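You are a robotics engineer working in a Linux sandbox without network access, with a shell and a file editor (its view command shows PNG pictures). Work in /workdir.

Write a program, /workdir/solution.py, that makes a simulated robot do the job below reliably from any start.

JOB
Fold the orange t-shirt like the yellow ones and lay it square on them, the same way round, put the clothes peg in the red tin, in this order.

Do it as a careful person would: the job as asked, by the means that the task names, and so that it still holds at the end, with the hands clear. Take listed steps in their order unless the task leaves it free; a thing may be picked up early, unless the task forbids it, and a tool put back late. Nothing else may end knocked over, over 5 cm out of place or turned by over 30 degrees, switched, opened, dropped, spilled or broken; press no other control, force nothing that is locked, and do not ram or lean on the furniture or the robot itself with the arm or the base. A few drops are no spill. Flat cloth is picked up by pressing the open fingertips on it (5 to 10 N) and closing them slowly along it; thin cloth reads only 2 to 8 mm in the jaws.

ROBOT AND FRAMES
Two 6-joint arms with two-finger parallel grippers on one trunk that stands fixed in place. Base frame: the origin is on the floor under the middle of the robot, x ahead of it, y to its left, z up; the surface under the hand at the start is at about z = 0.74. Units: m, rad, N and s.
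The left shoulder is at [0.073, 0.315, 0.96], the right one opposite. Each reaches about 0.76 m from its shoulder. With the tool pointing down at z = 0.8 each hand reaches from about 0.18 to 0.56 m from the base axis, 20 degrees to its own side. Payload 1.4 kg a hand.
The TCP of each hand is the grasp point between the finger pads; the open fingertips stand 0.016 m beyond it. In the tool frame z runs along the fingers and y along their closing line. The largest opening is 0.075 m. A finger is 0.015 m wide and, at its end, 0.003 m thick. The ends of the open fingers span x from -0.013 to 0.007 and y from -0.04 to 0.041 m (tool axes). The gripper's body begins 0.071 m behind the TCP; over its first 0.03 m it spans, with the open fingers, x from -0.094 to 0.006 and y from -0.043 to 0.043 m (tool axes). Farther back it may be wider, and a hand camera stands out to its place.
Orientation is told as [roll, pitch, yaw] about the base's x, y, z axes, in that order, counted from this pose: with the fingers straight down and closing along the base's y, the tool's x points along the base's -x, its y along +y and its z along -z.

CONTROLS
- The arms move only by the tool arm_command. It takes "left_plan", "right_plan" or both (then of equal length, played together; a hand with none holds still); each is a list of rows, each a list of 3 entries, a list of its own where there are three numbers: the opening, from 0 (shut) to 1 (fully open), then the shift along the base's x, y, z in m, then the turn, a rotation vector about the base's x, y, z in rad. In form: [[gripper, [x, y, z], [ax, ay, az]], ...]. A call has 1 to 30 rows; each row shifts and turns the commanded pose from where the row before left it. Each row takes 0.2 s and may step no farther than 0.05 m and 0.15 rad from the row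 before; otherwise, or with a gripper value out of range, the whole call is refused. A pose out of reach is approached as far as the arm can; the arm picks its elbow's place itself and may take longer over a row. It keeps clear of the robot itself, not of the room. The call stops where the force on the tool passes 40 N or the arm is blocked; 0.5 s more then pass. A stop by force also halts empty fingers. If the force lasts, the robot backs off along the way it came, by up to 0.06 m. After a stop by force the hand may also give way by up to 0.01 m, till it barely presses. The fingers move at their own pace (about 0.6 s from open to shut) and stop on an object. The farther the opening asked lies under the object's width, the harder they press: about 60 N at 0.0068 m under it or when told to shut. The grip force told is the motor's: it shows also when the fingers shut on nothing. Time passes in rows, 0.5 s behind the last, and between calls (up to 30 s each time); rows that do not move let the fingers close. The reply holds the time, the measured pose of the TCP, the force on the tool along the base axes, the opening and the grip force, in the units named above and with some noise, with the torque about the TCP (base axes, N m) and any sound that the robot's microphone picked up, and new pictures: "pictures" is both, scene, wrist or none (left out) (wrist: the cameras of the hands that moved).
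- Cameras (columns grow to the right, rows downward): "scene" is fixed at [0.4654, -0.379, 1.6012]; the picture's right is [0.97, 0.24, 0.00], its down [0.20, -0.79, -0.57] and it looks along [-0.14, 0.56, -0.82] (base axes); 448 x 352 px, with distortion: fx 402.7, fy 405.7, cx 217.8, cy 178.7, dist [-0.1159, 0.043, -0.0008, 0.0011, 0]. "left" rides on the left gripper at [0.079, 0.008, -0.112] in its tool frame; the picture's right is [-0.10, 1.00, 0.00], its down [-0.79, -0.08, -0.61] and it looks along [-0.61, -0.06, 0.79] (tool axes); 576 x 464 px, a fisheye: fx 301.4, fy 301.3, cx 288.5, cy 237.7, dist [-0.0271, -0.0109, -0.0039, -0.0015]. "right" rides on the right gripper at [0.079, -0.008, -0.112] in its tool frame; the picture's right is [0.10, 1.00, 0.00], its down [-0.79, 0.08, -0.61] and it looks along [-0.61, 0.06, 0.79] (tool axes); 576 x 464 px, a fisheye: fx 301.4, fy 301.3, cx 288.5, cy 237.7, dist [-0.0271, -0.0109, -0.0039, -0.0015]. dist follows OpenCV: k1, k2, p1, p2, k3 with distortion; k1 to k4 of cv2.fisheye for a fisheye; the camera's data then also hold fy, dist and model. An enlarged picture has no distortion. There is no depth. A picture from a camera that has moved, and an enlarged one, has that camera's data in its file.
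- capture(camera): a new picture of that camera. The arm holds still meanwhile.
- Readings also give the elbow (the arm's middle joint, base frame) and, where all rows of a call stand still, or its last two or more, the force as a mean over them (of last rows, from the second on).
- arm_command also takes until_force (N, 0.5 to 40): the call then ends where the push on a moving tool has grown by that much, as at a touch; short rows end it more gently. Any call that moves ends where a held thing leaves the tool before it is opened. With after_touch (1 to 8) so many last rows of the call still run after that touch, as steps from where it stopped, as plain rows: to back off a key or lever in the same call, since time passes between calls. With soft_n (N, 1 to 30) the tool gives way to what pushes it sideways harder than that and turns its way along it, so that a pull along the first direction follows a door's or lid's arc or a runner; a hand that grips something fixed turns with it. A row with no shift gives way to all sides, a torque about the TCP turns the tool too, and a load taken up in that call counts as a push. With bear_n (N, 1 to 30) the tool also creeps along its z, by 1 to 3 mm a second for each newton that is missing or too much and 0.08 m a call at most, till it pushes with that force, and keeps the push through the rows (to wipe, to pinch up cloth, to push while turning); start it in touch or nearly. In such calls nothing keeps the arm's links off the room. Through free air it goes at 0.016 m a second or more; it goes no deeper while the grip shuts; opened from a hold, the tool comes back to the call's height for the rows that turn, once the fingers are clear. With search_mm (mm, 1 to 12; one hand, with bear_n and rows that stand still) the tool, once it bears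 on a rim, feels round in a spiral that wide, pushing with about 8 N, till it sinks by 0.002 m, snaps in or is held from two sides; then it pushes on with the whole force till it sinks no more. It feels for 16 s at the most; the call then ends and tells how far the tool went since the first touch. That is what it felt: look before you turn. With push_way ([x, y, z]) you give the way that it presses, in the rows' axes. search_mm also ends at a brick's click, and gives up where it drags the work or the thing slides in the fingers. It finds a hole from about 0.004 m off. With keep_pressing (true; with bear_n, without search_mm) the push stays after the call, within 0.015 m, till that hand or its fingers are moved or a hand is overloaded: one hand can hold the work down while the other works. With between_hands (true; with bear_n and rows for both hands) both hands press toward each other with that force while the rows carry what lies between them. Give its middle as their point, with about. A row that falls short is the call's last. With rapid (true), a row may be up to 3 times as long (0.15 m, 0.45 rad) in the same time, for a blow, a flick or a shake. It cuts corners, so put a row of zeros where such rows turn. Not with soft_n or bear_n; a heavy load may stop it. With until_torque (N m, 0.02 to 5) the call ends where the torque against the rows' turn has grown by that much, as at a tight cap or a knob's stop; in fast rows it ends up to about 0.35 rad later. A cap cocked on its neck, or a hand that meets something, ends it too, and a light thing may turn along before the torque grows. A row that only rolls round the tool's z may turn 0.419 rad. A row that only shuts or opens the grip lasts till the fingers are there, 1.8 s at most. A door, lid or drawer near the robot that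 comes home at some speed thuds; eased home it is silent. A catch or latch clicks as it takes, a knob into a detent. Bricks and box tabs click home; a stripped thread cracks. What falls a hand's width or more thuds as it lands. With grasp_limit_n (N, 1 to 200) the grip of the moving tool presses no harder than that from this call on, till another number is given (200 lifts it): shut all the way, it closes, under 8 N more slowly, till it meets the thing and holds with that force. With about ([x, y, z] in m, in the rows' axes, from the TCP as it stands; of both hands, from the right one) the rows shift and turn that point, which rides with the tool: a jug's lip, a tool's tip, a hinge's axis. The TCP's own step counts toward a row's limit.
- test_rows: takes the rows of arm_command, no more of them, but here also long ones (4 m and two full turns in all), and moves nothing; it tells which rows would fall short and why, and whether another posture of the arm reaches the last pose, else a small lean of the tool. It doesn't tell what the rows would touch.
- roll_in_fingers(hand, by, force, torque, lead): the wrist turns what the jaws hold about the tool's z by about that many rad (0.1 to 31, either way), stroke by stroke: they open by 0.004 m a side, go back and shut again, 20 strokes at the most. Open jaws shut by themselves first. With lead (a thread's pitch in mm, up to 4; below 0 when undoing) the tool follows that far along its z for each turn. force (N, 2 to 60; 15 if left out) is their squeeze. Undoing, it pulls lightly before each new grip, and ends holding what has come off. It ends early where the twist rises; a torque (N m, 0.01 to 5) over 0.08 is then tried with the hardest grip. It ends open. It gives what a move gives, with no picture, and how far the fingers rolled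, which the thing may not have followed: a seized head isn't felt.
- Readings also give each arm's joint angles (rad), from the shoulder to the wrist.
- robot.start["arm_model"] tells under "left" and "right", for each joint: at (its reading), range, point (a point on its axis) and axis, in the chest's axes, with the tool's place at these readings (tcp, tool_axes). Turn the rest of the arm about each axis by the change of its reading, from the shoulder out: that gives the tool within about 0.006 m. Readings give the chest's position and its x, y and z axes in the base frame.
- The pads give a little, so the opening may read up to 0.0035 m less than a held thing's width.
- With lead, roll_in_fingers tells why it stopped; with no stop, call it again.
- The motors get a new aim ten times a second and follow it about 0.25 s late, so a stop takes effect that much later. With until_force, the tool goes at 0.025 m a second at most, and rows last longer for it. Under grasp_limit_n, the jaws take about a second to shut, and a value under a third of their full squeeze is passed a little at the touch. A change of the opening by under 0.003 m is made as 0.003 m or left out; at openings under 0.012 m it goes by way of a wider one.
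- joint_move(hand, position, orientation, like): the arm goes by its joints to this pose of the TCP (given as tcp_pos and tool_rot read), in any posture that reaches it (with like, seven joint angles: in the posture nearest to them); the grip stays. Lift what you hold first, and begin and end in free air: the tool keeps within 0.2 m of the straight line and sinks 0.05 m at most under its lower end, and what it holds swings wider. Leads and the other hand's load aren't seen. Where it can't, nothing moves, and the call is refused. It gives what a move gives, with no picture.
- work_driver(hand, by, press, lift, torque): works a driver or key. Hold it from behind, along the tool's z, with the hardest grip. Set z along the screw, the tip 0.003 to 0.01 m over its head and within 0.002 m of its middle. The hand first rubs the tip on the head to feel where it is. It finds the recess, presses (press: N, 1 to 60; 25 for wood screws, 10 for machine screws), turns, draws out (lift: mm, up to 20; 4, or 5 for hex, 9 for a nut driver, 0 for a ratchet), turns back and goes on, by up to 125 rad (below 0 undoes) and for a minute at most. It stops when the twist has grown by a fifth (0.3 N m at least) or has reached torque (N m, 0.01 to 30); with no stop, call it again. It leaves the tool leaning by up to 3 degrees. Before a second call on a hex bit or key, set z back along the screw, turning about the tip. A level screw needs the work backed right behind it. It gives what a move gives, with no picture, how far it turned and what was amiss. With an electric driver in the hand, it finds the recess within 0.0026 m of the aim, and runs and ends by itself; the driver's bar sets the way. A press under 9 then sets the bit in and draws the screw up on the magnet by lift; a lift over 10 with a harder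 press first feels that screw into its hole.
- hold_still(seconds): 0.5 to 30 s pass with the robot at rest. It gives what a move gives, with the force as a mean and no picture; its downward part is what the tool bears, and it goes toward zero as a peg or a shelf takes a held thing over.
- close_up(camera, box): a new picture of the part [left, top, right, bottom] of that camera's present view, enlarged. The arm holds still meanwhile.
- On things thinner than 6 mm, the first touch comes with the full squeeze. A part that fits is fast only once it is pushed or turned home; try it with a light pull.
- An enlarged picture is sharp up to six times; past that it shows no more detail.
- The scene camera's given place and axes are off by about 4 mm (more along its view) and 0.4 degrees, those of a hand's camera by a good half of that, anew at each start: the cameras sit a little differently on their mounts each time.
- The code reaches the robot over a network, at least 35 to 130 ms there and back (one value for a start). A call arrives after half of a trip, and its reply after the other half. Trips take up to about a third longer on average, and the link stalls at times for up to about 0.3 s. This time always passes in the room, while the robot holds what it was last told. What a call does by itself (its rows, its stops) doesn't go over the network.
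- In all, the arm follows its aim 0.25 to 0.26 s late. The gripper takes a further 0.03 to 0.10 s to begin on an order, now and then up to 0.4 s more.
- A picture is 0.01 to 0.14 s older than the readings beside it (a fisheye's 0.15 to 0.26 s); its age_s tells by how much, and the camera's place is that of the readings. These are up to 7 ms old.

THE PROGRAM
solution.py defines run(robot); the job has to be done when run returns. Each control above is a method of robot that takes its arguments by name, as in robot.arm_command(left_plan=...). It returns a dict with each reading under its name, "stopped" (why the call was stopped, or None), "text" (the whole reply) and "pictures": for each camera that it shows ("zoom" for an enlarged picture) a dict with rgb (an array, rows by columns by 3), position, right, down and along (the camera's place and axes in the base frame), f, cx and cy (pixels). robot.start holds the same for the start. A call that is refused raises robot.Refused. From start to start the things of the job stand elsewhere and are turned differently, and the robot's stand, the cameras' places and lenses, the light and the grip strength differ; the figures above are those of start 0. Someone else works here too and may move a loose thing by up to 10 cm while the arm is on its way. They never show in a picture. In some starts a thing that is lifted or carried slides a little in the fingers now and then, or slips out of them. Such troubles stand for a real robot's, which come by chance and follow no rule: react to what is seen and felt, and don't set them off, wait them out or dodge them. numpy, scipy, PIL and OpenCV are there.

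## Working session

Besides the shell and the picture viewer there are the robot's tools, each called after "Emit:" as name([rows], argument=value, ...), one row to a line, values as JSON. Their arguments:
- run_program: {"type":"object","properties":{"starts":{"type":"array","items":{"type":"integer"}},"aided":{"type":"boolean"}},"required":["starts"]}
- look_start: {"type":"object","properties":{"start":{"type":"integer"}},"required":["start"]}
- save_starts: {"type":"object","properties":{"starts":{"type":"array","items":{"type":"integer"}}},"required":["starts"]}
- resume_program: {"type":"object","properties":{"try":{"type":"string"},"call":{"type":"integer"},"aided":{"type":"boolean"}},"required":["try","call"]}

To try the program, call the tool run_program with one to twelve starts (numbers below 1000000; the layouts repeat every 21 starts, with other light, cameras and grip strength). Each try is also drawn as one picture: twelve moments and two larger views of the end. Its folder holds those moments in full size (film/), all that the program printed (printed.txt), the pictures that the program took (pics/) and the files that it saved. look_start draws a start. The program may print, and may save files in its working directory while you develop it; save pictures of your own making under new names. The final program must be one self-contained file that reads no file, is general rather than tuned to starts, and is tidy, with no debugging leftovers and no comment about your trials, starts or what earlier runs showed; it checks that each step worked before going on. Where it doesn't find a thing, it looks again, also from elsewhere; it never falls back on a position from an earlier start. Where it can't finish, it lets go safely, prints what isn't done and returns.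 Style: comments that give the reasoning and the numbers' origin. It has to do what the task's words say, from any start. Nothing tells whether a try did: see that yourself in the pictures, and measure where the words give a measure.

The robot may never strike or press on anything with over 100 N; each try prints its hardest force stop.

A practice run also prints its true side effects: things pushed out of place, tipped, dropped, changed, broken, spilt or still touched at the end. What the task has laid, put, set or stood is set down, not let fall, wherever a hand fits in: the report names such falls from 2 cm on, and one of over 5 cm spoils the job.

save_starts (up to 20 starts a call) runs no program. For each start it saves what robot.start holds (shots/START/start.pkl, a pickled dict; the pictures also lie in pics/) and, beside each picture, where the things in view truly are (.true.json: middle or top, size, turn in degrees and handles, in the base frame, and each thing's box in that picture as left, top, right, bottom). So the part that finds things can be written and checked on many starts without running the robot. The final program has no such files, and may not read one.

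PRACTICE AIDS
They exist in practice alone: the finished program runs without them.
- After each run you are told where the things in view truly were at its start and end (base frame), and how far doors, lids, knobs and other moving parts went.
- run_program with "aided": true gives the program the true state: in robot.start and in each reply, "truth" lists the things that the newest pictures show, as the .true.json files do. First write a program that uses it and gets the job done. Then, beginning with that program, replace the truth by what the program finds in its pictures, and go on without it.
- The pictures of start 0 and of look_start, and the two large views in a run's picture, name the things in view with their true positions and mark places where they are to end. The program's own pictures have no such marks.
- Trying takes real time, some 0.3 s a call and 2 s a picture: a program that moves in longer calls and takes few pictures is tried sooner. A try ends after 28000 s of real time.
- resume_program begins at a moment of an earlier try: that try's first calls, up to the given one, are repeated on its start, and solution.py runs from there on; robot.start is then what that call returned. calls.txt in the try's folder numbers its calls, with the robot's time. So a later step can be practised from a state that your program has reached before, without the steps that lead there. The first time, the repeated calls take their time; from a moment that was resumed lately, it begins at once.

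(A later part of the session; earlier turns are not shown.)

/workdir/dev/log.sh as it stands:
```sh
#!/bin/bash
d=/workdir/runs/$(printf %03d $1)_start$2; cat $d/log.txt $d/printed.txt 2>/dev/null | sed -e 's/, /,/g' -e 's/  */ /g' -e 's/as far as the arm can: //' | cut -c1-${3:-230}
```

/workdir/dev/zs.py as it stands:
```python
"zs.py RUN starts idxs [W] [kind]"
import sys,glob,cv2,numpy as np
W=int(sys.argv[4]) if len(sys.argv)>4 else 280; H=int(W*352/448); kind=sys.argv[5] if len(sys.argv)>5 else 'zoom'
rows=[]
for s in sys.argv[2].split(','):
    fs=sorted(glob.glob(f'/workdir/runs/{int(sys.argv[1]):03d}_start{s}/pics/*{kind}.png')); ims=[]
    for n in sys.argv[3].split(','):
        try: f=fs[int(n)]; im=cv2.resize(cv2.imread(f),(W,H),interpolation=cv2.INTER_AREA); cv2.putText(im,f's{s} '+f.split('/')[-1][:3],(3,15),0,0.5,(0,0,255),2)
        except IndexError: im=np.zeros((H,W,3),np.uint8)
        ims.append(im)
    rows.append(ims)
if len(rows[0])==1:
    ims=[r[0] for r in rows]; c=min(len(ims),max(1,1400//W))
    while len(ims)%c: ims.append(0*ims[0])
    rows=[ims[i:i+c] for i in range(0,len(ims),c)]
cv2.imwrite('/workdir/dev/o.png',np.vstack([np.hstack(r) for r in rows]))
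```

Emit:
run_program(starts=[1,3,4,6,8,11,13,17,19,2,9,10], aided=true)

```text
start 1: the program ran to its end; ended at 159 s after 89 calls; force stops 0; side effects: none; picture: runs/017_start1/film.png
truly, at the start (base frame, m): orange t-shirt middle [0.497, -0.113, 0.742], its own corners (two of the hem, then the upper outer ends) [[0.288, 0.081, 0.742], [0.247, -0.249, 0.742], [0.579, -0.377, 0.743], [0.642, 0.123, 0.743]], the middle of its top edge [0.698, -0.138, 0.742], 100% lying open; clothes peg middle [0.537, 0.368, 0.747], turned -89.0 degrees; peg tin top [0.653, 0.319, 0.744], turned -67.0 degrees; folded yellow t-shirt middle [0.341, 0.342, 0.771], turned -106.0 degrees; folded yellow t-shirt middle [0.348, 0.332, 0.75], turned -109.0 degrees
truly, at the end (base frame, m): orange t-shirt middle [0.301, 0.285, 0.786], its own corners (two of the hem, then the upper outer ends) [[0.43, 0.318, 0.792], [0.399, 0.342, 0.815], [0.279, 0.245, 0.784], [0.284, 0.227, 0.762]], the middle of its top edge [0.251, 0.154, 0.742], 26% lying open; clothes peg middle [0.537, 0.368, 0.747], turned -89.0 degrees; peg tin top [0.653, 0.319, 0.744], turned -67.0 degrees; porch post middle [0.29, -0.525, 0.764], turned -90.0 degrees; gable with a hole middle [0.295, -0.585, 0.777], turned 0.0 degrees; porch post middle [0.37, -0.525, 0.764], turned -90.0 degrees; long plain log middle [0.295, -0.645, 0.75], turned 0.0 degrees; long green log middle [0.295, -0.695, 0.75], turned 0.0 degrees; chimney middle [0.47, -0.525, 0.759], turned -90.0 degrees; long plain log middle [0.295, -0.745, 0.75], turned 0.0 degrees; plain gable middle [0.475, -0.585, 0.777], turned 0.0 degrees; long green log middle [0.475, -0.645, 0.75], turned 0.0 degrees; long plain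 log middle [0.295, -0.795, 0.75], turned 0.0 degrees; long plain log middle [0.475, -0.695, 0.75], turned 0.0 degrees; long plain log middle [0.475, -0.745, 0.75], turned 0.0 degrees; folded yellow t-shirt middle [0.341, 0.342, 0.771], turned -106.0 degrees

start 3: the program ran to its end; ended at 131 s after 75 calls; force stops 0; side effects: none; picture: runs/017_start3/film.png
truly, at the start (base frame, m): orange t-shirt middle [0.41, -0.187, 0.742], its own corners (two of the hem, then the upper outer ends) [[0.176, -0.024, 0.742], [0.181, -0.357, 0.742], [0.529, -0.437, 0.742], [0.521, 0.067, 0.743]], the middle of its top edge [0.613, -0.184, 0.742], 100% lying open; clothes peg middle [0.474, 0.278, 0.747], turned -90.0 degrees; peg tin top [0.592, 0.255, 0.744], turned -65.0 degrees; folded yellow t-shirt middle [0.292, 0.279, 0.771], turned -79.0 degrees; folded yellow t-shirt middle [0.305, 0.279, 0.75], turned -82.0 degrees
truly, at the end (base frame, m): orange t-shirt middle [0.278, 0.266, 0.8], its own corners (two of the hem, then the upper outer ends) [[0.29, 0.175, 0.768], [0.332, 0.295, 0.783], [0.31, 0.34, 0.783], [0.315, 0.24, 0.803]], the middle of its top edge [0.397, 0.255, 0.819], 23% lying open; clothes peg middle [0.474, 0.278, 0.747], turned -90.0 degrees; peg tin top [0.592, 0.255, 0.744], turned -65.0 degrees; porch post middle [0.24, -0.575, 0.764], turned -90.0 degrees; porch post middle [0.32, -0.575, 0.764], turned -90.0 degrees; gable with a hole middle [0.245, -0.635, 0.777], turned 0.0 degrees; long plain log middle [0.245, -0.695, 0.75], turned 0.0 degrees; chimney middle [0.42, -0.575, 0.759], turned -90.0 degrees; plain gable middle [0.425, -0.635, 0.777], turned 0.0 degrees; long green log middle [0.245, -0.745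, 0.75], turned 0.0 degrees; long green log middle [0.425, -0.695, 0.75], turned 0.0 degrees; long plain log middle [0.245, -0.795, 0.75], turned 0.0 degrees; folded yellow t-shirt middle [0.292, 0.279, 0.771], turned -79.0 degrees; folded yellow t-shirt middle [0.305, 0.279, 0.75], turned -82.0 degrees; long plain log middle [0.425, -0.745, 0.75], turned 0.0 degrees; long plain log middle [0.245, -0.845, 0.75], turned 0.0 degrees

start 4: the program ran to its end; ended at 139 s after 80 calls; force stops 0; side effects: none; picture: runs/017_start4/film.png
truly, at the start (base frame, m): orange t-shirt middle [0.492, -0.098, 0.742], its own corners (two of the hem, then the upper outer ends) [[0.234, 0.025, 0.742], [0.294, -0.303, 0.742], [0.65, -0.326, 0.743], [0.56, 0.171, 0.743]], the middle of its top edge [0.692, -0.062, 0.742], 100% lying open; clothes peg middle [0.515, 0.396, 0.747], turned -73.0 degrees; peg tin top [0.668, 0.339, 0.744], turned -112.0 degrees; folded yellow t-shirt middle [0.336, 0.309, 0.771], turned -88.0 degrees; folded yellow t-shirt middle [0.347, 0.302, 0.75], turned -90.0 degrees
truly, at the end (base frame, m): orange t-shirt middle [0.325, 0.31, 0.801], its own corners (two of the hem, then the upper outer ends) [[0.387, 0.293, 0.792], [0.32, 0.22, 0.783], [0.35, 0.357, 0.786], [0.371, 0.279, 0.811]], the middle of its top edge [0.417, 0.285, 0.79], 22% lying open; clothes peg middle [0.515, 0.396, 0.747], turned -73.0 degrees; peg tin top [0.668, 0.339, 0.744], turned -112.0 degrees; gable with a hole middle [0.295, -0.535, 0.777], turned 0.0 degrees; porch post middle [0.29, -0.475, 0.764], turned -90.0 degrees; long plain log middle [0.295, -0.595, 0.75], turned 0.0 degrees; long green log middle [0.295, -0.645, 0.75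], turned 0.0 degrees; porch post middle [0.37, -0.475, 0.764], turned -90.0 degrees; long plain log middle [0.295, -0.695, 0.75], turned 0.0 degrees; long plain log middle [0.295, -0.745, 0.75], turned 0.0 degrees; plain gable middle [0.475, -0.535, 0.777], turned 0.0 degrees; chimney middle [0.47, -0.475, 0.759], turned -90.0 degrees; long green log middle [0.475, -0.595, 0.75], turned 0.0 degrees; long plain log middle [0.475, -0.645, 0.75], turned 0.0 degrees; long plain log middle [0.475, -0.695, 0.75], turned 0.0 degrees; folded yellow t-shirt middle [0.336, 0.309, 0.771], turned -88.0 degrees

start 6: the program ran to its end; ended at 155 s after 79 calls; force stops 0; side effects: none; picture: runs/017_start6/film.png
truly, at the start (base frame, m): orange t-shirt middle [0.45, -0.177, 0.742], its own corners (two of the hem, then the upper outer ends) [[0.209, -0.025, 0.742], [0.229, -0.357, 0.742], [0.58, -0.421, 0.743], [0.549, 0.082, 0.743]], the middle of its top edge [0.653, -0.164, 0.742], 100% lying open; clothes peg middle [0.486, 0.206, 0.747], turned -89.0 degrees; peg tin top [0.637, 0.212, 0.744], turned -99.0 degrees; folded yellow t-shirt middle [0.305, 0.282, 0.771], turned -82.0 degrees; folded yellow t-shirt middle [0.319, 0.281, 0.75], turned -84.0 degrees
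truly, at the end (base frame, m): orange t-shirt middle [0.255, 0.171, 0.775], its own corners (two of the hem, then the upper outer ends) [[0.362, 0.3, 0.806], [0.184, 0.184, 0.799], [0.253, 0.12, 0.756], [0.282, 0.103, 0.754]], the middle of its top edge [0.27, 0.017, 0.742], 26% lying open; clothes peg middle [0.486, 0.206, 0.747], turned -89.0 degrees; peg tin top [0.637, 0.212, 0.744], turned -99.0 degrees; porch post middle [0.24, -0.575, 0.764], turned -90.0 degrees; porch post middle [0.32, -0.575, 0.764], turned -90.0 degrees; gable with a hole middle [0.245, -0.635, 0.777], turned 0.0 degrees; long plain log middle [0.245, -0.695, 0.75], turned 0.0 degrees; chimney middle [0.42, -0.575, 0.759], turned -90.0 degrees; plain gable middle [0.425, -0.635, 0.777], turned 0.0 degrees; long green log middle [0.245, -0.745, 0.75], turned 0.0 degrees; long green log middle [0.425, -0.695, 0.75], turned 0.0 degrees; long plain log middle [0.245, -0.795, 0.75], turned 0.0 degrees; folded yellow t-shirt middle [0.306, 0.282, 0.771], turned -82.0 degrees; long plain log middle [0.425, -0.745, 0.75], turned 0.0 degrees; folded yellow t-shirt middle [0.319, 0.281, 0.75], turned -84.0 degrees; long plain log middle [0.245, -0.845, 0.75], turned 0.0 degrees

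start 8: the program ran to its end; ended at 157 s after 74 calls; force stops 0; side effects: none; picture: runs/017_start8/film.png
truly, at the start (base frame, m): orange t-shirt middle [0.458, -0.14, 0.742], its own corners (two of the hem, then the upper outer ends) [[0.218, 0.014, 0.742], [0.236, -0.318, 0.742], [0.586, -0.386, 0.743], [0.559, 0.118, 0.743]], the middle of its top edge [0.661, -0.129, 0.742], 100% lying open; clothes peg middle [0.554, 0.269, 0.747], turned -76.0 degrees; peg tin top [0.667, 0.286, 0.744], turned -72.0 degrees; folded yellow t-shirt middle [0.347, 0.293, 0.771], turned -92.0 degrees; folded yellow t-shirt middle [0.357, 0.283, 0.75], turned -94.0 degrees
truly, at the end (base frame, m): orange t-shirt middle [0.343, 0.277, 0.805], its own corners (two of the hem, then the upper outer ends) [[0.407, 0.281, 0.788], [0.403, 0.266, 0.8], [0.343, 0.271, 0.795], [0.337, 0.254, 0.804]], the middle of its top edge [0.434, 0.229, 0.825], 18% lying open; clothes peg middle [0.554, 0.269, 0.747], turned -76.0 degrees; peg tin top [0.667, 0.286, 0.744], turned -72.0 degrees; porch post middle [0.29, -0.525, 0.764], turned -90.0 degrees; gable with a hole middle [0.295, -0.585, 0.777], turned 0.0 degrees; porch post middle [0.37, -0.525, 0.764], turned -90.0 degrees; long plain log middle [0.295, -0.645, 0.75], turned 0.0 degrees; long green log middle [0.295, -0.695, 0.75], turned 0.0 degrees; long plain log middle [0.295, -0.745, 0.75], turned 0.0 degrees; chimney middle [0.47, -0.525, 0.759], turned -90.0 degrees; plain gable middle [0.475, -0.585, 0.777], turned 0.0 degrees; long green log middle [0.475, -0.645, 0.75], turned 0.0 degrees; long plain log middle [0.295, -0.795, 0.75], turned 0.0 degrees; folded yellow t-shirt middle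 [0.347, 0.293, 0.771], turned -92.0 degrees; long plain log middle [0.475, -0.695, 0.75], turned 0.0 degrees; folded yellow t-shirt middle [0.357, 0.283, 0.75], turned -94.0 degrees

start 11: the program ran to its end; ended at 136 s after 75 calls; force stops 0; side effects: none; picture: runs/017_start11/film.png
truly, at the start (base frame, m): orange t-shirt middle [0.503, -0.158, 0.742], its own corners (two of the hem, then the upper outer ends) [[0.224, -0.1, 0.742], [0.358, -0.404, 0.742], [0.709, -0.343, 0.743], [0.506, 0.119, 0.743]], the middle of its top edge [0.688, -0.077, 0.742], 100% lying open; clothes peg middle [0.539, 0.258, 0.747], turned -83.0 degrees; peg tin top [0.679, 0.31, 0.744], turned -94.0 degrees; folded yellow t-shirt middle [0.314, 0.307, 0.771], turned -93.0 degrees; folded yellow t-shirt middle [0.324, 0.296, 0.75], turned -95.0 degrees; red tin middle [0.679, 0.31, 0.76], turned -94.0 degrees
truly, at the end (base frame, m): orange t-shirt middle [0.304, 0.302, 0.806], its own corners (two of the hem, then the upper outer ends) [[0.313, 0.306, 0.785], [0.375, 0.303, 0.785], [0.278, 0.305, 0.809], [0.331, 0.267, 0.805]], the middle of its top edge [0.421, 0.223, 0.792], 20% lying open; clothes peg middle [0.539, 0.258, 0.747], turned -83.0 degrees; peg tin top [0.679, 0.31, 0.744], turned -94.0 degrees; porch post middle [0.29, -0.525, 0.764], turned -90.0 degrees; gable with a hole middle [0.295, -0.585, 0.777], turned 0.0 degrees; porch post middle [0.37, -0.525, 0.764], turned -90.0 degrees; long plain log middle [0.295, -0.645, 0.75], turned 0.0 degrees; long green log middle [0.295, -0.695, 0.75], turned 0.0 degrees; long plain log middle [0.295, -0.745, 0.75], turned 0.0 degrees; chimney middle [0.47, -0.525, 0.759],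 turned -90.0 degrees; long plain log middle [0.295, -0.795, 0.75], turned 0.0 degrees; long green log middle [0.475, -0.645, 0.75], turned 0.0 degrees; long plain log middle [0.475, -0.695, 0.75], turned 0.0 degrees; folded yellow t-shirt middle [0.314, 0.307, 0.771], turned -93.0 degrees; folded yellow t-shirt middle [0.324, 0.296, 0.75], turned -95.0 degrees; long plain log middle [0.475, -0.745, 0.75], turned 0.0 degrees

start 13: the program ran to its end; ended at 144 s after 81 calls; force stops 0; side effects: none; picture: runs/017_start13/film.png
truly, at the start (base frame, m): orange t-shirt middle [0.562, -0.14, 0.742], its own corners (two of the hem, then the upper outer ends) [[0.348, 0.049, 0.742], [0.315, -0.283, 0.742], [0.652, -0.402, 0.743], [0.701, 0.1, 0.743]], the middle of its top edge [0.764, -0.159, 0.742], 100% lying open; clothes peg middle [0.548, 0.263, 0.747], turned -92.0 degrees; peg tin top [0.697, 0.346, 0.744], turned -128.0 degrees; folded yellow t-shirt middle [0.364, 0.279, 0.771], turned -85.0 degrees; folded yellow t-shirt middle [0.377, 0.275, 0.75], turned -88.0 degrees
truly, at the end (base frame, m): orange t-shirt middle [0.322, 0.199, 0.784], its own corners (two of the hem, then the upper outer ends) [[0.406, 0.296, 0.805], [0.271, 0.279, 0.798], [0.3, 0.126, 0.759], [0.34, 0.12, 0.759]], the middle of its top edge [0.332, 0.054, 0.741], 25% lying open; clothes peg middle [0.548, 0.263, 0.747], turned -92.0 degrees; peg tin top [0.697, 0.346, 0.744], turned -128.0 degrees; porch post middle [0.34, -0.525, 0.764], turned -90.0 degrees; gable with a hole middle [0.345, -0.585, 0.777], turned 0.0 degrees; long plain log middle [0.345, -0.645, 0.75], turned 0.0 degrees; porch post middle [0.42, -0.525, 0.764], turned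 -90.0 degrees; long green log middle [0.345, -0.695, 0.75], turned 0.0 degrees; long plain log middle [0.345, -0.745, 0.75], turned 0.0 degrees; chimney middle [0.52, -0.525, 0.759], turned -90.0 degrees; plain gable middle [0.525, -0.585, 0.777], turned 0.0 degrees; long plain log middle [0.345, -0.795, 0.75], turned 0.0 degrees; folded yellow t-shirt middle [0.364, 0.279, 0.771], turned -85.0 degrees; folded yellow t-shirt middle [0.377, 0.275, 0.75], turned -88.0 degrees; long green log middle [0.525, -0.645, 0.75], turned 0.0 degrees; long plain log middle [0.525, -0.695, 0.75], turned 0.0 degrees

start 17: the program ran to its end; ended at 139 s after 79 calls; force stops 0; side effects: none; picture: runs/017_start17/film.png
truly, at the start (base frame, m): orange t-shirt middle [0.501, -0.162, 0.742], its own corners (two of the hem, then the upper outer ends) [[0.261, -0.008, 0.742], [0.279, -0.34, 0.742], [0.629, -0.408, 0.743], [0.602, 0.096, 0.743]], the middle of its top edge [0.704, -0.151, 0.742], 100% lying open; clothes peg middle [0.557, 0.347, 0.747], turned -110.0 degrees; peg tin top [0.752, 0.306, 0.744], turned -78.0 degrees; folded yellow t-shirt middle [0.34, 0.304, 0.771], turned -101.0 degrees; folded yellow t-shirt middle [0.348, 0.291, 0.75], turned -104.0 degrees
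truly, at the end (base frame, m): orange t-shirt middle [0.348, 0.272, 0.795], its own corners (two of the hem, then the upper outer ends) [[0.334, 0.158, 0.743], [0.367, 0.175, 0.753], [0.39, 0.296, 0.782], [0.393, 0.274, 0.794]], the middle of its top edge [0.458, 0.279, 0.798], 23% lying open; clothes peg middle [0.557, 0.347, 0.747], turned -110.0 degrees; peg tin top [0.752, 0.306, 0.744], turned -78.0 degrees; porch post middle [0.29, -0.525, 0.764], turned -90.0 degrees; gable with a hole middle [0.295, -0.585, 0.777], turned 0.0 degrees; porch post middle [0.37, -0.525, 0.764], turned -90.0 degrees; long plain log middle [0.295, -0.645, 0.75], turned 0.0 degrees; long green log middle [0.295, -0.695, 0.75], turned 0.0 degrees; long plain log middle [0.295, -0.745, 0.75], turned 0.0 degrees; chimney middle [0.47, -0.525, 0.759], turned -90.0 degrees; plain gable middle [0.475, -0.585, 0.777], turned 0.0 degrees; long green log middle [0.475, -0.645, 0.75], turned 0.0 degrees; long plain log middle [0.295, -0.795, 0.75], turned 0.0 degrees; long plain log middle [0.475, -0.695, 0.75], turned 0.0 degrees; folded yellow t-shirt middle [0.34, 0.304, 0.771], turned -101.0 degrees; folded yellow t-shirt middle [0.348, 0.291, 0.75], turned -104.0 degrees

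start 19: the program ran to its end; ended at 153 s after 80 calls; force stops 0; side effects: none; picture: runs/017_start19/film.png
truly, at the start (base frame, m): orange t-shirt middle [0.517, -0.125, 0.742], its own corners (two of the hem, then the upper outer ends) [[0.237, -0.068, 0.742], [0.373, -0.372, 0.742], [0.724, -0.309, 0.743], [0.518, 0.151, 0.742]], the middle of its top edge [0.702, -0.043, 0.742], 100% lying open; clothes peg middle [0.558, 0.218, 0.747], turned 61.0 degrees; peg tin top [0.669, 0.301, 0.744], turned -98.0 degrees; folded yellow t-shirt middle [0.336, 0.322, 0.771], turned -94.0 degrees; folded yellow t-shirt middle [0.345, 0.309, 0.75], turned -97.0 degrees
truly, at the end (base frame, m): orange t-shirt middle [0.333, 0.344, 0.806], its own corners (two of the hem, then the upper outer ends) [[0.408, 0.323, 0.809], [0.412, 0.325, 0.82], [0.336, 0.344, 0.802], [0.374, 0.295, 0.806]], the middle of its top edge [0.342, 0.28, 0.855], 16% lying open; clothes peg middle [0.558, 0.218, 0.747], turned 61.0 degrees; peg tin top [0.669, 0.301, 0.744], turned -98.0 degrees; porch post middle [0.29, -0.525, 0.764], turned -90.0 degrees; gable with a hole middle [0.295, -0.585, 0.777], turned 0.0 degrees; porch post middle [0.37, -0.525, 0.764], turned -90.0 degrees; long plain log middle [0.295, -0.645, 0.75], turned 0.0 degrees; long green log middle [0.295, -0.695, 0.75], turned 0.0 degrees; chimney middle [0.47, -0.525, 0.759], turned -90.0 degrees; long plain log middle [0.295, -0.745, 0.75], turned 0.0 degrees; plain gable middle [0.475, -0.585, 0.777], turned 0.0 degrees; long green log middle [0.475, -0.645, 0.75], turned 0.0 degrees; long plain log middle [0.295, -0.795, 0.75], turned 0.0 degrees; long plain log middle [0.475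, -0.695, 0.75], turned 0.0 degrees; folded yellow t-shirt middle [0.336, 0.322, 0.771], turned -94.0 degrees; folded yellow t-shirt middle [0.345, 0.309, 0.75], turned -97.0 degrees

start 2: the program ran to its end; ended at 162 s after 87 calls; force stops 0; side effects: line tee is still touched; picture: runs/017_start2/film.png
truly, at the start (base frame, m): orange t-shirt middle [0.44, -0.093, 0.742], its own corners (two of the hem, then the upper outer ends) [[0.171, 0.002, 0.742], [0.264, -0.318, 0.742], [0.621, -0.303, 0.743], [0.479, 0.181, 0.743]], the middle of its top edge [0.635, -0.036, 0.742], 100% lying open; clothes peg middle [0.53, 0.397, 0.747], turned 87.0 degrees; peg tin top [0.693, 0.199, 0.744], turned -83.0 degrees; folded yellow t-shirt middle [0.284, 0.352, 0.771], turned -89.0 degrees; folded yellow t-shirt middle [0.295, 0.344, 0.75], turned -92.0 degrees
truly, at the end (base frame, m): orange t-shirt middle [0.274, 0.361, 0.803], its own corners (two of the hem, then the upper outer ends) [[0.408, 0.348, 0.797], [0.371, 0.303, 0.8], [0.318, 0.359, 0.795], [0.216, 0.369, 0.816]], the middle of its top edge [0.249, 0.352, 0.84], 23% lying open; clothes peg middle [0.53, 0.397, 0.747], turned 87.0 degrees; peg tin top [0.693, 0.199, 0.744], turned -83.0 degrees; porch post middle [0.24, -0.525, 0.764], turned -90.0 degrees; gable with a hole middle [0.245, -0.585, 0.777], turned 0.0 degrees; porch post middle [0.32, -0.525, 0.764], turned -90.0 degrees; long plain log middle [0.245, -0.645, 0.75], turned 0.0 degrees; long green log middle [0.245, -0.695, 0.75], turned 0.0 degrees; chimney middle [0.42, -0.525, 0.759], turned -90.0 degrees; plain gable middle [0.425, -0.585, 0.777], turned 0.0 degrees; long plain log middle [0.245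, -0.745, 0.75], turned 0.0 degrees; long green log middle [0.425, -0.645, 0.75], turned 0.0 degrees; long plain log middle [0.425, -0.695, 0.75], turned 0.0 degrees; long plain log middle [0.245, -0.795, 0.75], turned 0.0 degrees; long plain log middle [0.425, -0.745, 0.75], turned 0.0 degrees; folded yellow t-shirt middle [0.284, 0.352, 0.771], turned -89.0 degrees

start 9: the program ran to its end; ended at 146 s after 78 calls; force stops 0; side effects: none; picture: runs/017_start9/film.png
truly, at the start (base frame, m): orange t-shirt middle [0.428, -0.172, 0.742], its own corners (two of the hem, then the upper outer ends) [[0.189, -0.017, 0.742], [0.205, -0.349, 0.742], [0.554, -0.418, 0.743], [0.53, 0.086, 0.743]], the middle of its top edge [0.631, -0.162, 0.742], 100% lying open; clothes peg middle [0.514, 0.224, 0.747], turned -95.0 degrees; peg tin top [0.643, 0.215, 0.744], turned -57.0 degrees; folded yellow t-shirt middle [0.304, 0.319, 0.771], turned -83.0 degrees; folded yellow t-shirt middle [0.317, 0.317, 0.75], turned -86.0 degrees
truly, at the end (base frame, m): orange t-shirt middle [0.291, 0.31, 0.806], its own corners (two of the hem, then the upper outer ends) [[0.272, 0.357, 0.789], [0.402, 0.295, 0.789], [0.293, 0.351, 0.809], [0.325, 0.295, 0.816]], the middle of its top edge [0.352, 0.257, 0.816], 19% lying open; clothes peg middle [0.514, 0.224, 0.747], turned -95.0 degrees; peg tin top [0.643, 0.215, 0.744], turned -57.0 degrees; porch post middle [0.24, -0.525, 0.764], turned -90.0 degrees; gable with a hole middle [0.245, -0.585, 0.777], turned 0.0 degrees; porch post middle [0.32, -0.525, 0.764], turned -90.0 degrees; long plain log middle [0.245, -0.645, 0.75], turned 0.0 degrees; long green log middle [0.245, -0.695, 0.75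], turned 0.0 degrees; chimney middle [0.42, -0.525, 0.759], turned -90.0 degrees; plain gable middle [0.425, -0.585, 0.777], turned 0.0 degrees; long plain log middle [0.245, -0.745, 0.75], turned 0.0 degrees; long green log middle [0.425, -0.645, 0.75], turned 0.0 degrees; long plain log middle [0.425, -0.695, 0.75], turned 0.0 degrees; long plain log middle [0.245, -0.795, 0.75], turned 0.0 degrees; long plain log middle [0.425, -0.745, 0.75], turned 0.0 degrees; folded yellow t-shirt middle [0.304, 0.319, 0.771], turned -83.0 degrees

start 10: the program ran to its end; ended at 148 s after 84 calls; force stops 0; side effects: none; picture: runs/017_start10/film.png
truly, at the start (base frame, m): orange t-shirt middle [0.43, -0.207, 0.742], its own corners (two of the hem, then the upper outer ends) [[0.182, -0.066, 0.742], [0.218, -0.397, 0.742], [0.571, -0.446, 0.743], [0.517, 0.056, 0.743]], the middle of its top edge [0.632, -0.186, 0.742], 100% lying open; clothes peg middle [0.485, 0.236, 0.747], turned -95.0 degrees; peg tin top [0.586, 0.319, 0.744], turned -68.0 degrees; folded yellow t-shirt middle [0.291, 0.293, 0.771], turned -96.0 degrees; folded yellow t-shirt middle [0.3, 0.279, 0.75], turned -98.0 degrees; red tin middle [0.586, 0.319, 0.76], turned -68.0 degrees
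truly, at the end (base frame, m): orange t-shirt middle [0.273, 0.275, 0.806], its own corners (two of the hem, then the upper outer ends) [[0.216, 0.2, 0.765], [0.284, 0.228, 0.789], [0.318, 0.301, 0.785], [0.318, 0.257, 0.806]], the middle of its top edge [0.393, 0.258, 0.801], 20% lying open; clothes peg middle [0.485, 0.236, 0.747], turned -95.0 degrees; peg tin top [0.586, 0.319, 0.744], turned -68.0 degrees; porch post middle [0.24, -0.575, 0.764], turned -90.0 degrees; gable with a hole middle [0.245, -0.635, 0.777], turned 0.0 degrees; porch post middle [0.32, -0.575, 0.764], turned -90.0 degrees; long plain log middle [0.245, -0.695, 0.75], turned 0.0 degrees; chimney middle [0.42, -0.575, 0.759], turned -90.0 degrees; long green log middle [0.245, -0.745, 0.75], turned 0.0 degrees; plain gable middle [0.425, -0.635, 0.777], turned 0.0 degrees; long plain log middle [0.245, -0.795, 0.75], turned 0.0 degrees; long green log middle [0.425, -0.695, 0.75], turned 0.0 degrees; folded yellow t-shirt middle [0.291, 0.293, 0.771], turned -96.0 degrees; long plain log middle [0.425, -0.745, 0.75], turned 0.0 degrees; folded yellow t-shirt middle [0.3, 0.279, 0.75], turned -98.0 degrees; long plain log middle [0.245, -0.845, 0.75], turned 0.0 degrees
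```

```bash
cd /workdir/dev; for s in 1 3 4 6 8 11 13 17 19 2 9 10; do echo "== $s"; ./log.sh 17 $s 170 | grep -E 'Err|!!|stopp|MISS|STUCK|L0|^near|STRIP|outline|FINAL|collar end' | tr '\n' ';' | cut -c1-520; echo; done; python3 zs.py 17 1,3,4,6,8,11 0,1,2,3,4,5,6,7 245
```

```text
== 1
MISS ['right'];L0 0.341;near [-0.096 -0.086] far [0.159 0.173] hem [-0.002 0.006]; 79.1 jaws l [565,23,747] r=[0,-22,-19] Fz=5.1 w=4.1 stopped in row 8 (left hand): the held thing left the tool; the commanded pose is now the measured one; 79.1 jaws r [556,-253,745] r=[1,-6,-20] Fz=4.8 w=4.9 stopped in row 8 (left hand): the held thing left the tool; the commanded pose is now the measured one;STRIP near [-0.073 -0.089] far [0.079 0.041] hem [-0.008 -0.003] end 0.436;collar end 0.296;outline F(0.321,-0.086,-96.3) [0.

== 3
 11.8 jaws l [201,-97,746] r=[-1,19,1] Fz=8.1 w=15.7 !! s far as the arm can: row 5 (row 5: the arm would meet the robot's body; short by 0.0 m and 0.0 rad);L0 0.359;near [-0.086 -0.074] far [0.17 0.166] hem [0.003 0.005];STRIP near [-0.084 -0.062] far [0.065 0.052] hem [-0.005 -0.012] end 0.434;outline F(0.390,0.016,97.8) [0.179,0.155] fill 0.936;112.0 jaws l [387,61,753] r=[-3,0,7] Fz=4.6 w=30.7 stopped in row 5 (left hand): the held thing left the tool; the commanded pose is now the measured one;outline F(0.283,

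== 4
L0 0.35;near [-0.076 -0.091] far [0.168 0.17 ] hem [0.003 0.01 ];STRIP near [-0.068 -0.094] far [0.056 0.037] hem [-0.002 0.001] end 0.438;outline F(0.353,-0.002,79.1) [0.195,0.175] fill 0.94;118.9 jaws l [365,51,752] r=[-2,0,-12] Fz=5.1 w=31.8 stopped in row 5 (left hand): the held thing left the tool; the commanded pose is now the measured one;outline F(0.319,0.314,11.7) [0.229,0.171] fill 0.787;FINAL [-0.017 0.005] 10 [0.229 0.171];

== 6
L0 0.364;near [-0.082 -0.089] far [0.169 0.166] hem [0.008 0.007];STRIP near [-0.089 -0.082] far [0.051 0.049] hem [0.001 0.011] end 0.436;collar end 0.31;outline F(0.323,-0.108,-102.5) [0.221,0.147] fill 0.899;outline F(0.264,0.199,-6.3) [0.155,0.258] fill 0.777;FINAL [-0.052 -0.076] -14 [0.155 0.258];

== 8
L0 0.368;near [-0.078 -0.076] far [0.166 0.175] hem [0.019 0.013];STRIP near [-0.076 -0.075] far [0.073 0.043] hem [ 0.022 -0.007] end 0.428;outline F(0.374,-0.003,77.3) [0.189,0.173] fill 0.964;128.6 jaws l [388,40,754] r=[-2,0,-12] Fz=5.1 w=41.2 stopped in row 7 (left hand): the held thing left the tool; the commanded pose is now the measured one;outline F(0.325,0.285,-0.9) [0.206,0.15] fill 0.916;FINAL [-0.022 -0.009] 1 [0.206 0.15 ];

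== 11
L0 0.37;near [-0.08 -0.084] far [0.152 0.184] hem [0.027 0.01 ];STRIP near [-0.057 -0.117] far [0.069 0.039] hem [0.01 0.003] end 0.444;outline F(0.370,0.022,92.5) [0.191,0.187] fill 0.917;outline F(0.288,0.306,-12.7) [0.305,0.135] fill 0.809;FINAL [-0.026 -0.002] -10 [0.305 0.135];

== 13
L0 0.374;near [-0.08 -0.076] far [0.168 0.17 ] hem [0.01 0.006];STRIP near [-0.073 -0.064] far [0.074 0.064] hem [ 0.016 -0.018] end 0.428;collar end 0.314;outline F(0.358,-0.110,-101.3) [0.204,0.149] fill 0.934;outline F(0.342,0.219,-11.0) [0.174,0.26] fill 0.724;FINAL [-0.027 -0.058] -16 [0.174 0.26 ];

== 17
L0 0.358;near [-0.072 -0.07 ] far [0.167 0.168] hem [0. 0.006];STRIP near [-0.07 -0.058] far [0.084 0.058] hem [-0.007 -0.009] end 0.442;outline F(0.407,0.038,92.7) [0.247,0.142] fill 0.902;outline F(0.381,0.275,-38.5) [0.18,0.223] fill 0.739;FINAL [ 0.046 -0.021] -28 [0.18 0.223];

== 19
L0 0.383;near [-0.087 -0.085] far [0.17 0.166] hem [0.006 0.001];STRIP near [-0.072 -0.087] far [0.054 0.042] hem [-0.004 0.005] end 0.442;outline F(0.387,0.012,79.2) [0.215,0.14] fill 0.958;outline F(0.321,0.326,-4.0) [0.186,0.178] fill 0.773;FINAL [-0.015 0.003] 0 [0.186 0.178];

== 2
MISS ['left']; 28.2 jaws l [212,-92,749] r=[-7,17,14] Fz=8.7 w=3.1 !! s far as the arm can: row 11 (row 11: the arm would meet the robot's body; short by 0.0 m and 0.0 rad);L0 0.379;near [-0.064 -0.081] far [0.168 0.17 ] hem [0.014 0.01 ];STRIP near [-0.072 -0.068] far [0.094 0.048] hem [ 0.018 -0.003] end 0.442; 94.3 near l [352,56,765] r=[0,-42,-59] Fz=-2.1 w=37.8 e=[-5,15,7] [0,0,1] stopped in row 3 (left hand): the arm was blocked (arm near the other arm); the commanded pose ; 94.3 near r [462,62,762] r=[0,-30,

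== 9
L0 0.363;near [-0.079 -0.088] far [0.172 0.162] hem [-0.009 0.003];STRIP near [-0.08 -0.085] far [0.063 0.043] hem [-0.01 -0.009] end 0.426; 98.4 jaws r [342,-269,747] r=[4,0,-14] Fz=4.4 w=10.4 stopped in row 10 (right hand): the held thing left the tool; the commanded pose is now the measured one;outline F(0.378,0.019,82.9) [0.201,0.153] fill 0.919;outline F(0.289,0.328,23.0) [0.183,0.171] fill 0.86;FINAL [-0.014 0.011] 16 [0.183 0.171];

== 10
 11.1 jaws l [206,-149,752] r=[-2,17,5] Fz=7.3 w=14.8 !! s far as the arm can: row 5 (row 5: the arm would meet the robot's body; short by 0.0 m and 0.0 rad);MISS ['right'];L0 0.364;near [-0.088 -0.062] far [0.166 0.169] hem [-0.002 0.001];STRIP near [-0.111 -0.06 ] far [0.031 0.059] hem [-0.002 -0.029] end 0.43;outline F(0.353,0.005,84.0) [0.18,0.15] fill 0.969;128.0 jaws l [358,44,756] r=[-2,0,-7] Fz=4.9 w=45.4 stopped in row 6 (left hand): the held thing left the tool; the commanded pose is now the measured one;
```

```bash
cd /workdir/dev; cat > zs2.py <<'E'
"zs2.py RUN starts idxs [W] [kind]: one column per start"
import sys,glob,cv2,numpy as np
W=int(sys.argv[4]) if len(sys.argv)>4 else 280; H=int(W*352/448); kind=sys.argv[5] if len(sys.argv)>5 else 'zoom'
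cols=[]
for s in sys.argv[2].split(','):
    fs=sorted(glob.glob(f'/workdir/runs/{int(sys.argv[1]):03d}_start{s}/pics/*{kind}.png')); ims=[]
    for n in sys.argv[3].split(','):
        try: f=fs[int(n)]; im=cv2.resize(cv2.imread(f),(W,H),interpolation=cv2.INTER_AREA); cv2.putText(im,f's{s} '+f.split('/')[-1][:3],(3,15),0,0.5,(0,0,255),2)
        except IndexError: im=np.zeros((H,W,3),np.uint8)
        ims.append(im)
    cols.append(np.vstack(ims))
cv2.imwrite('/workdir/dev/o.png',np.hstack(cols))
E
python3 zs2.py 17 1,4,6,8,13,19 -9,-8,-7,-6,-5,-1 320
```

```text
(no output)
```

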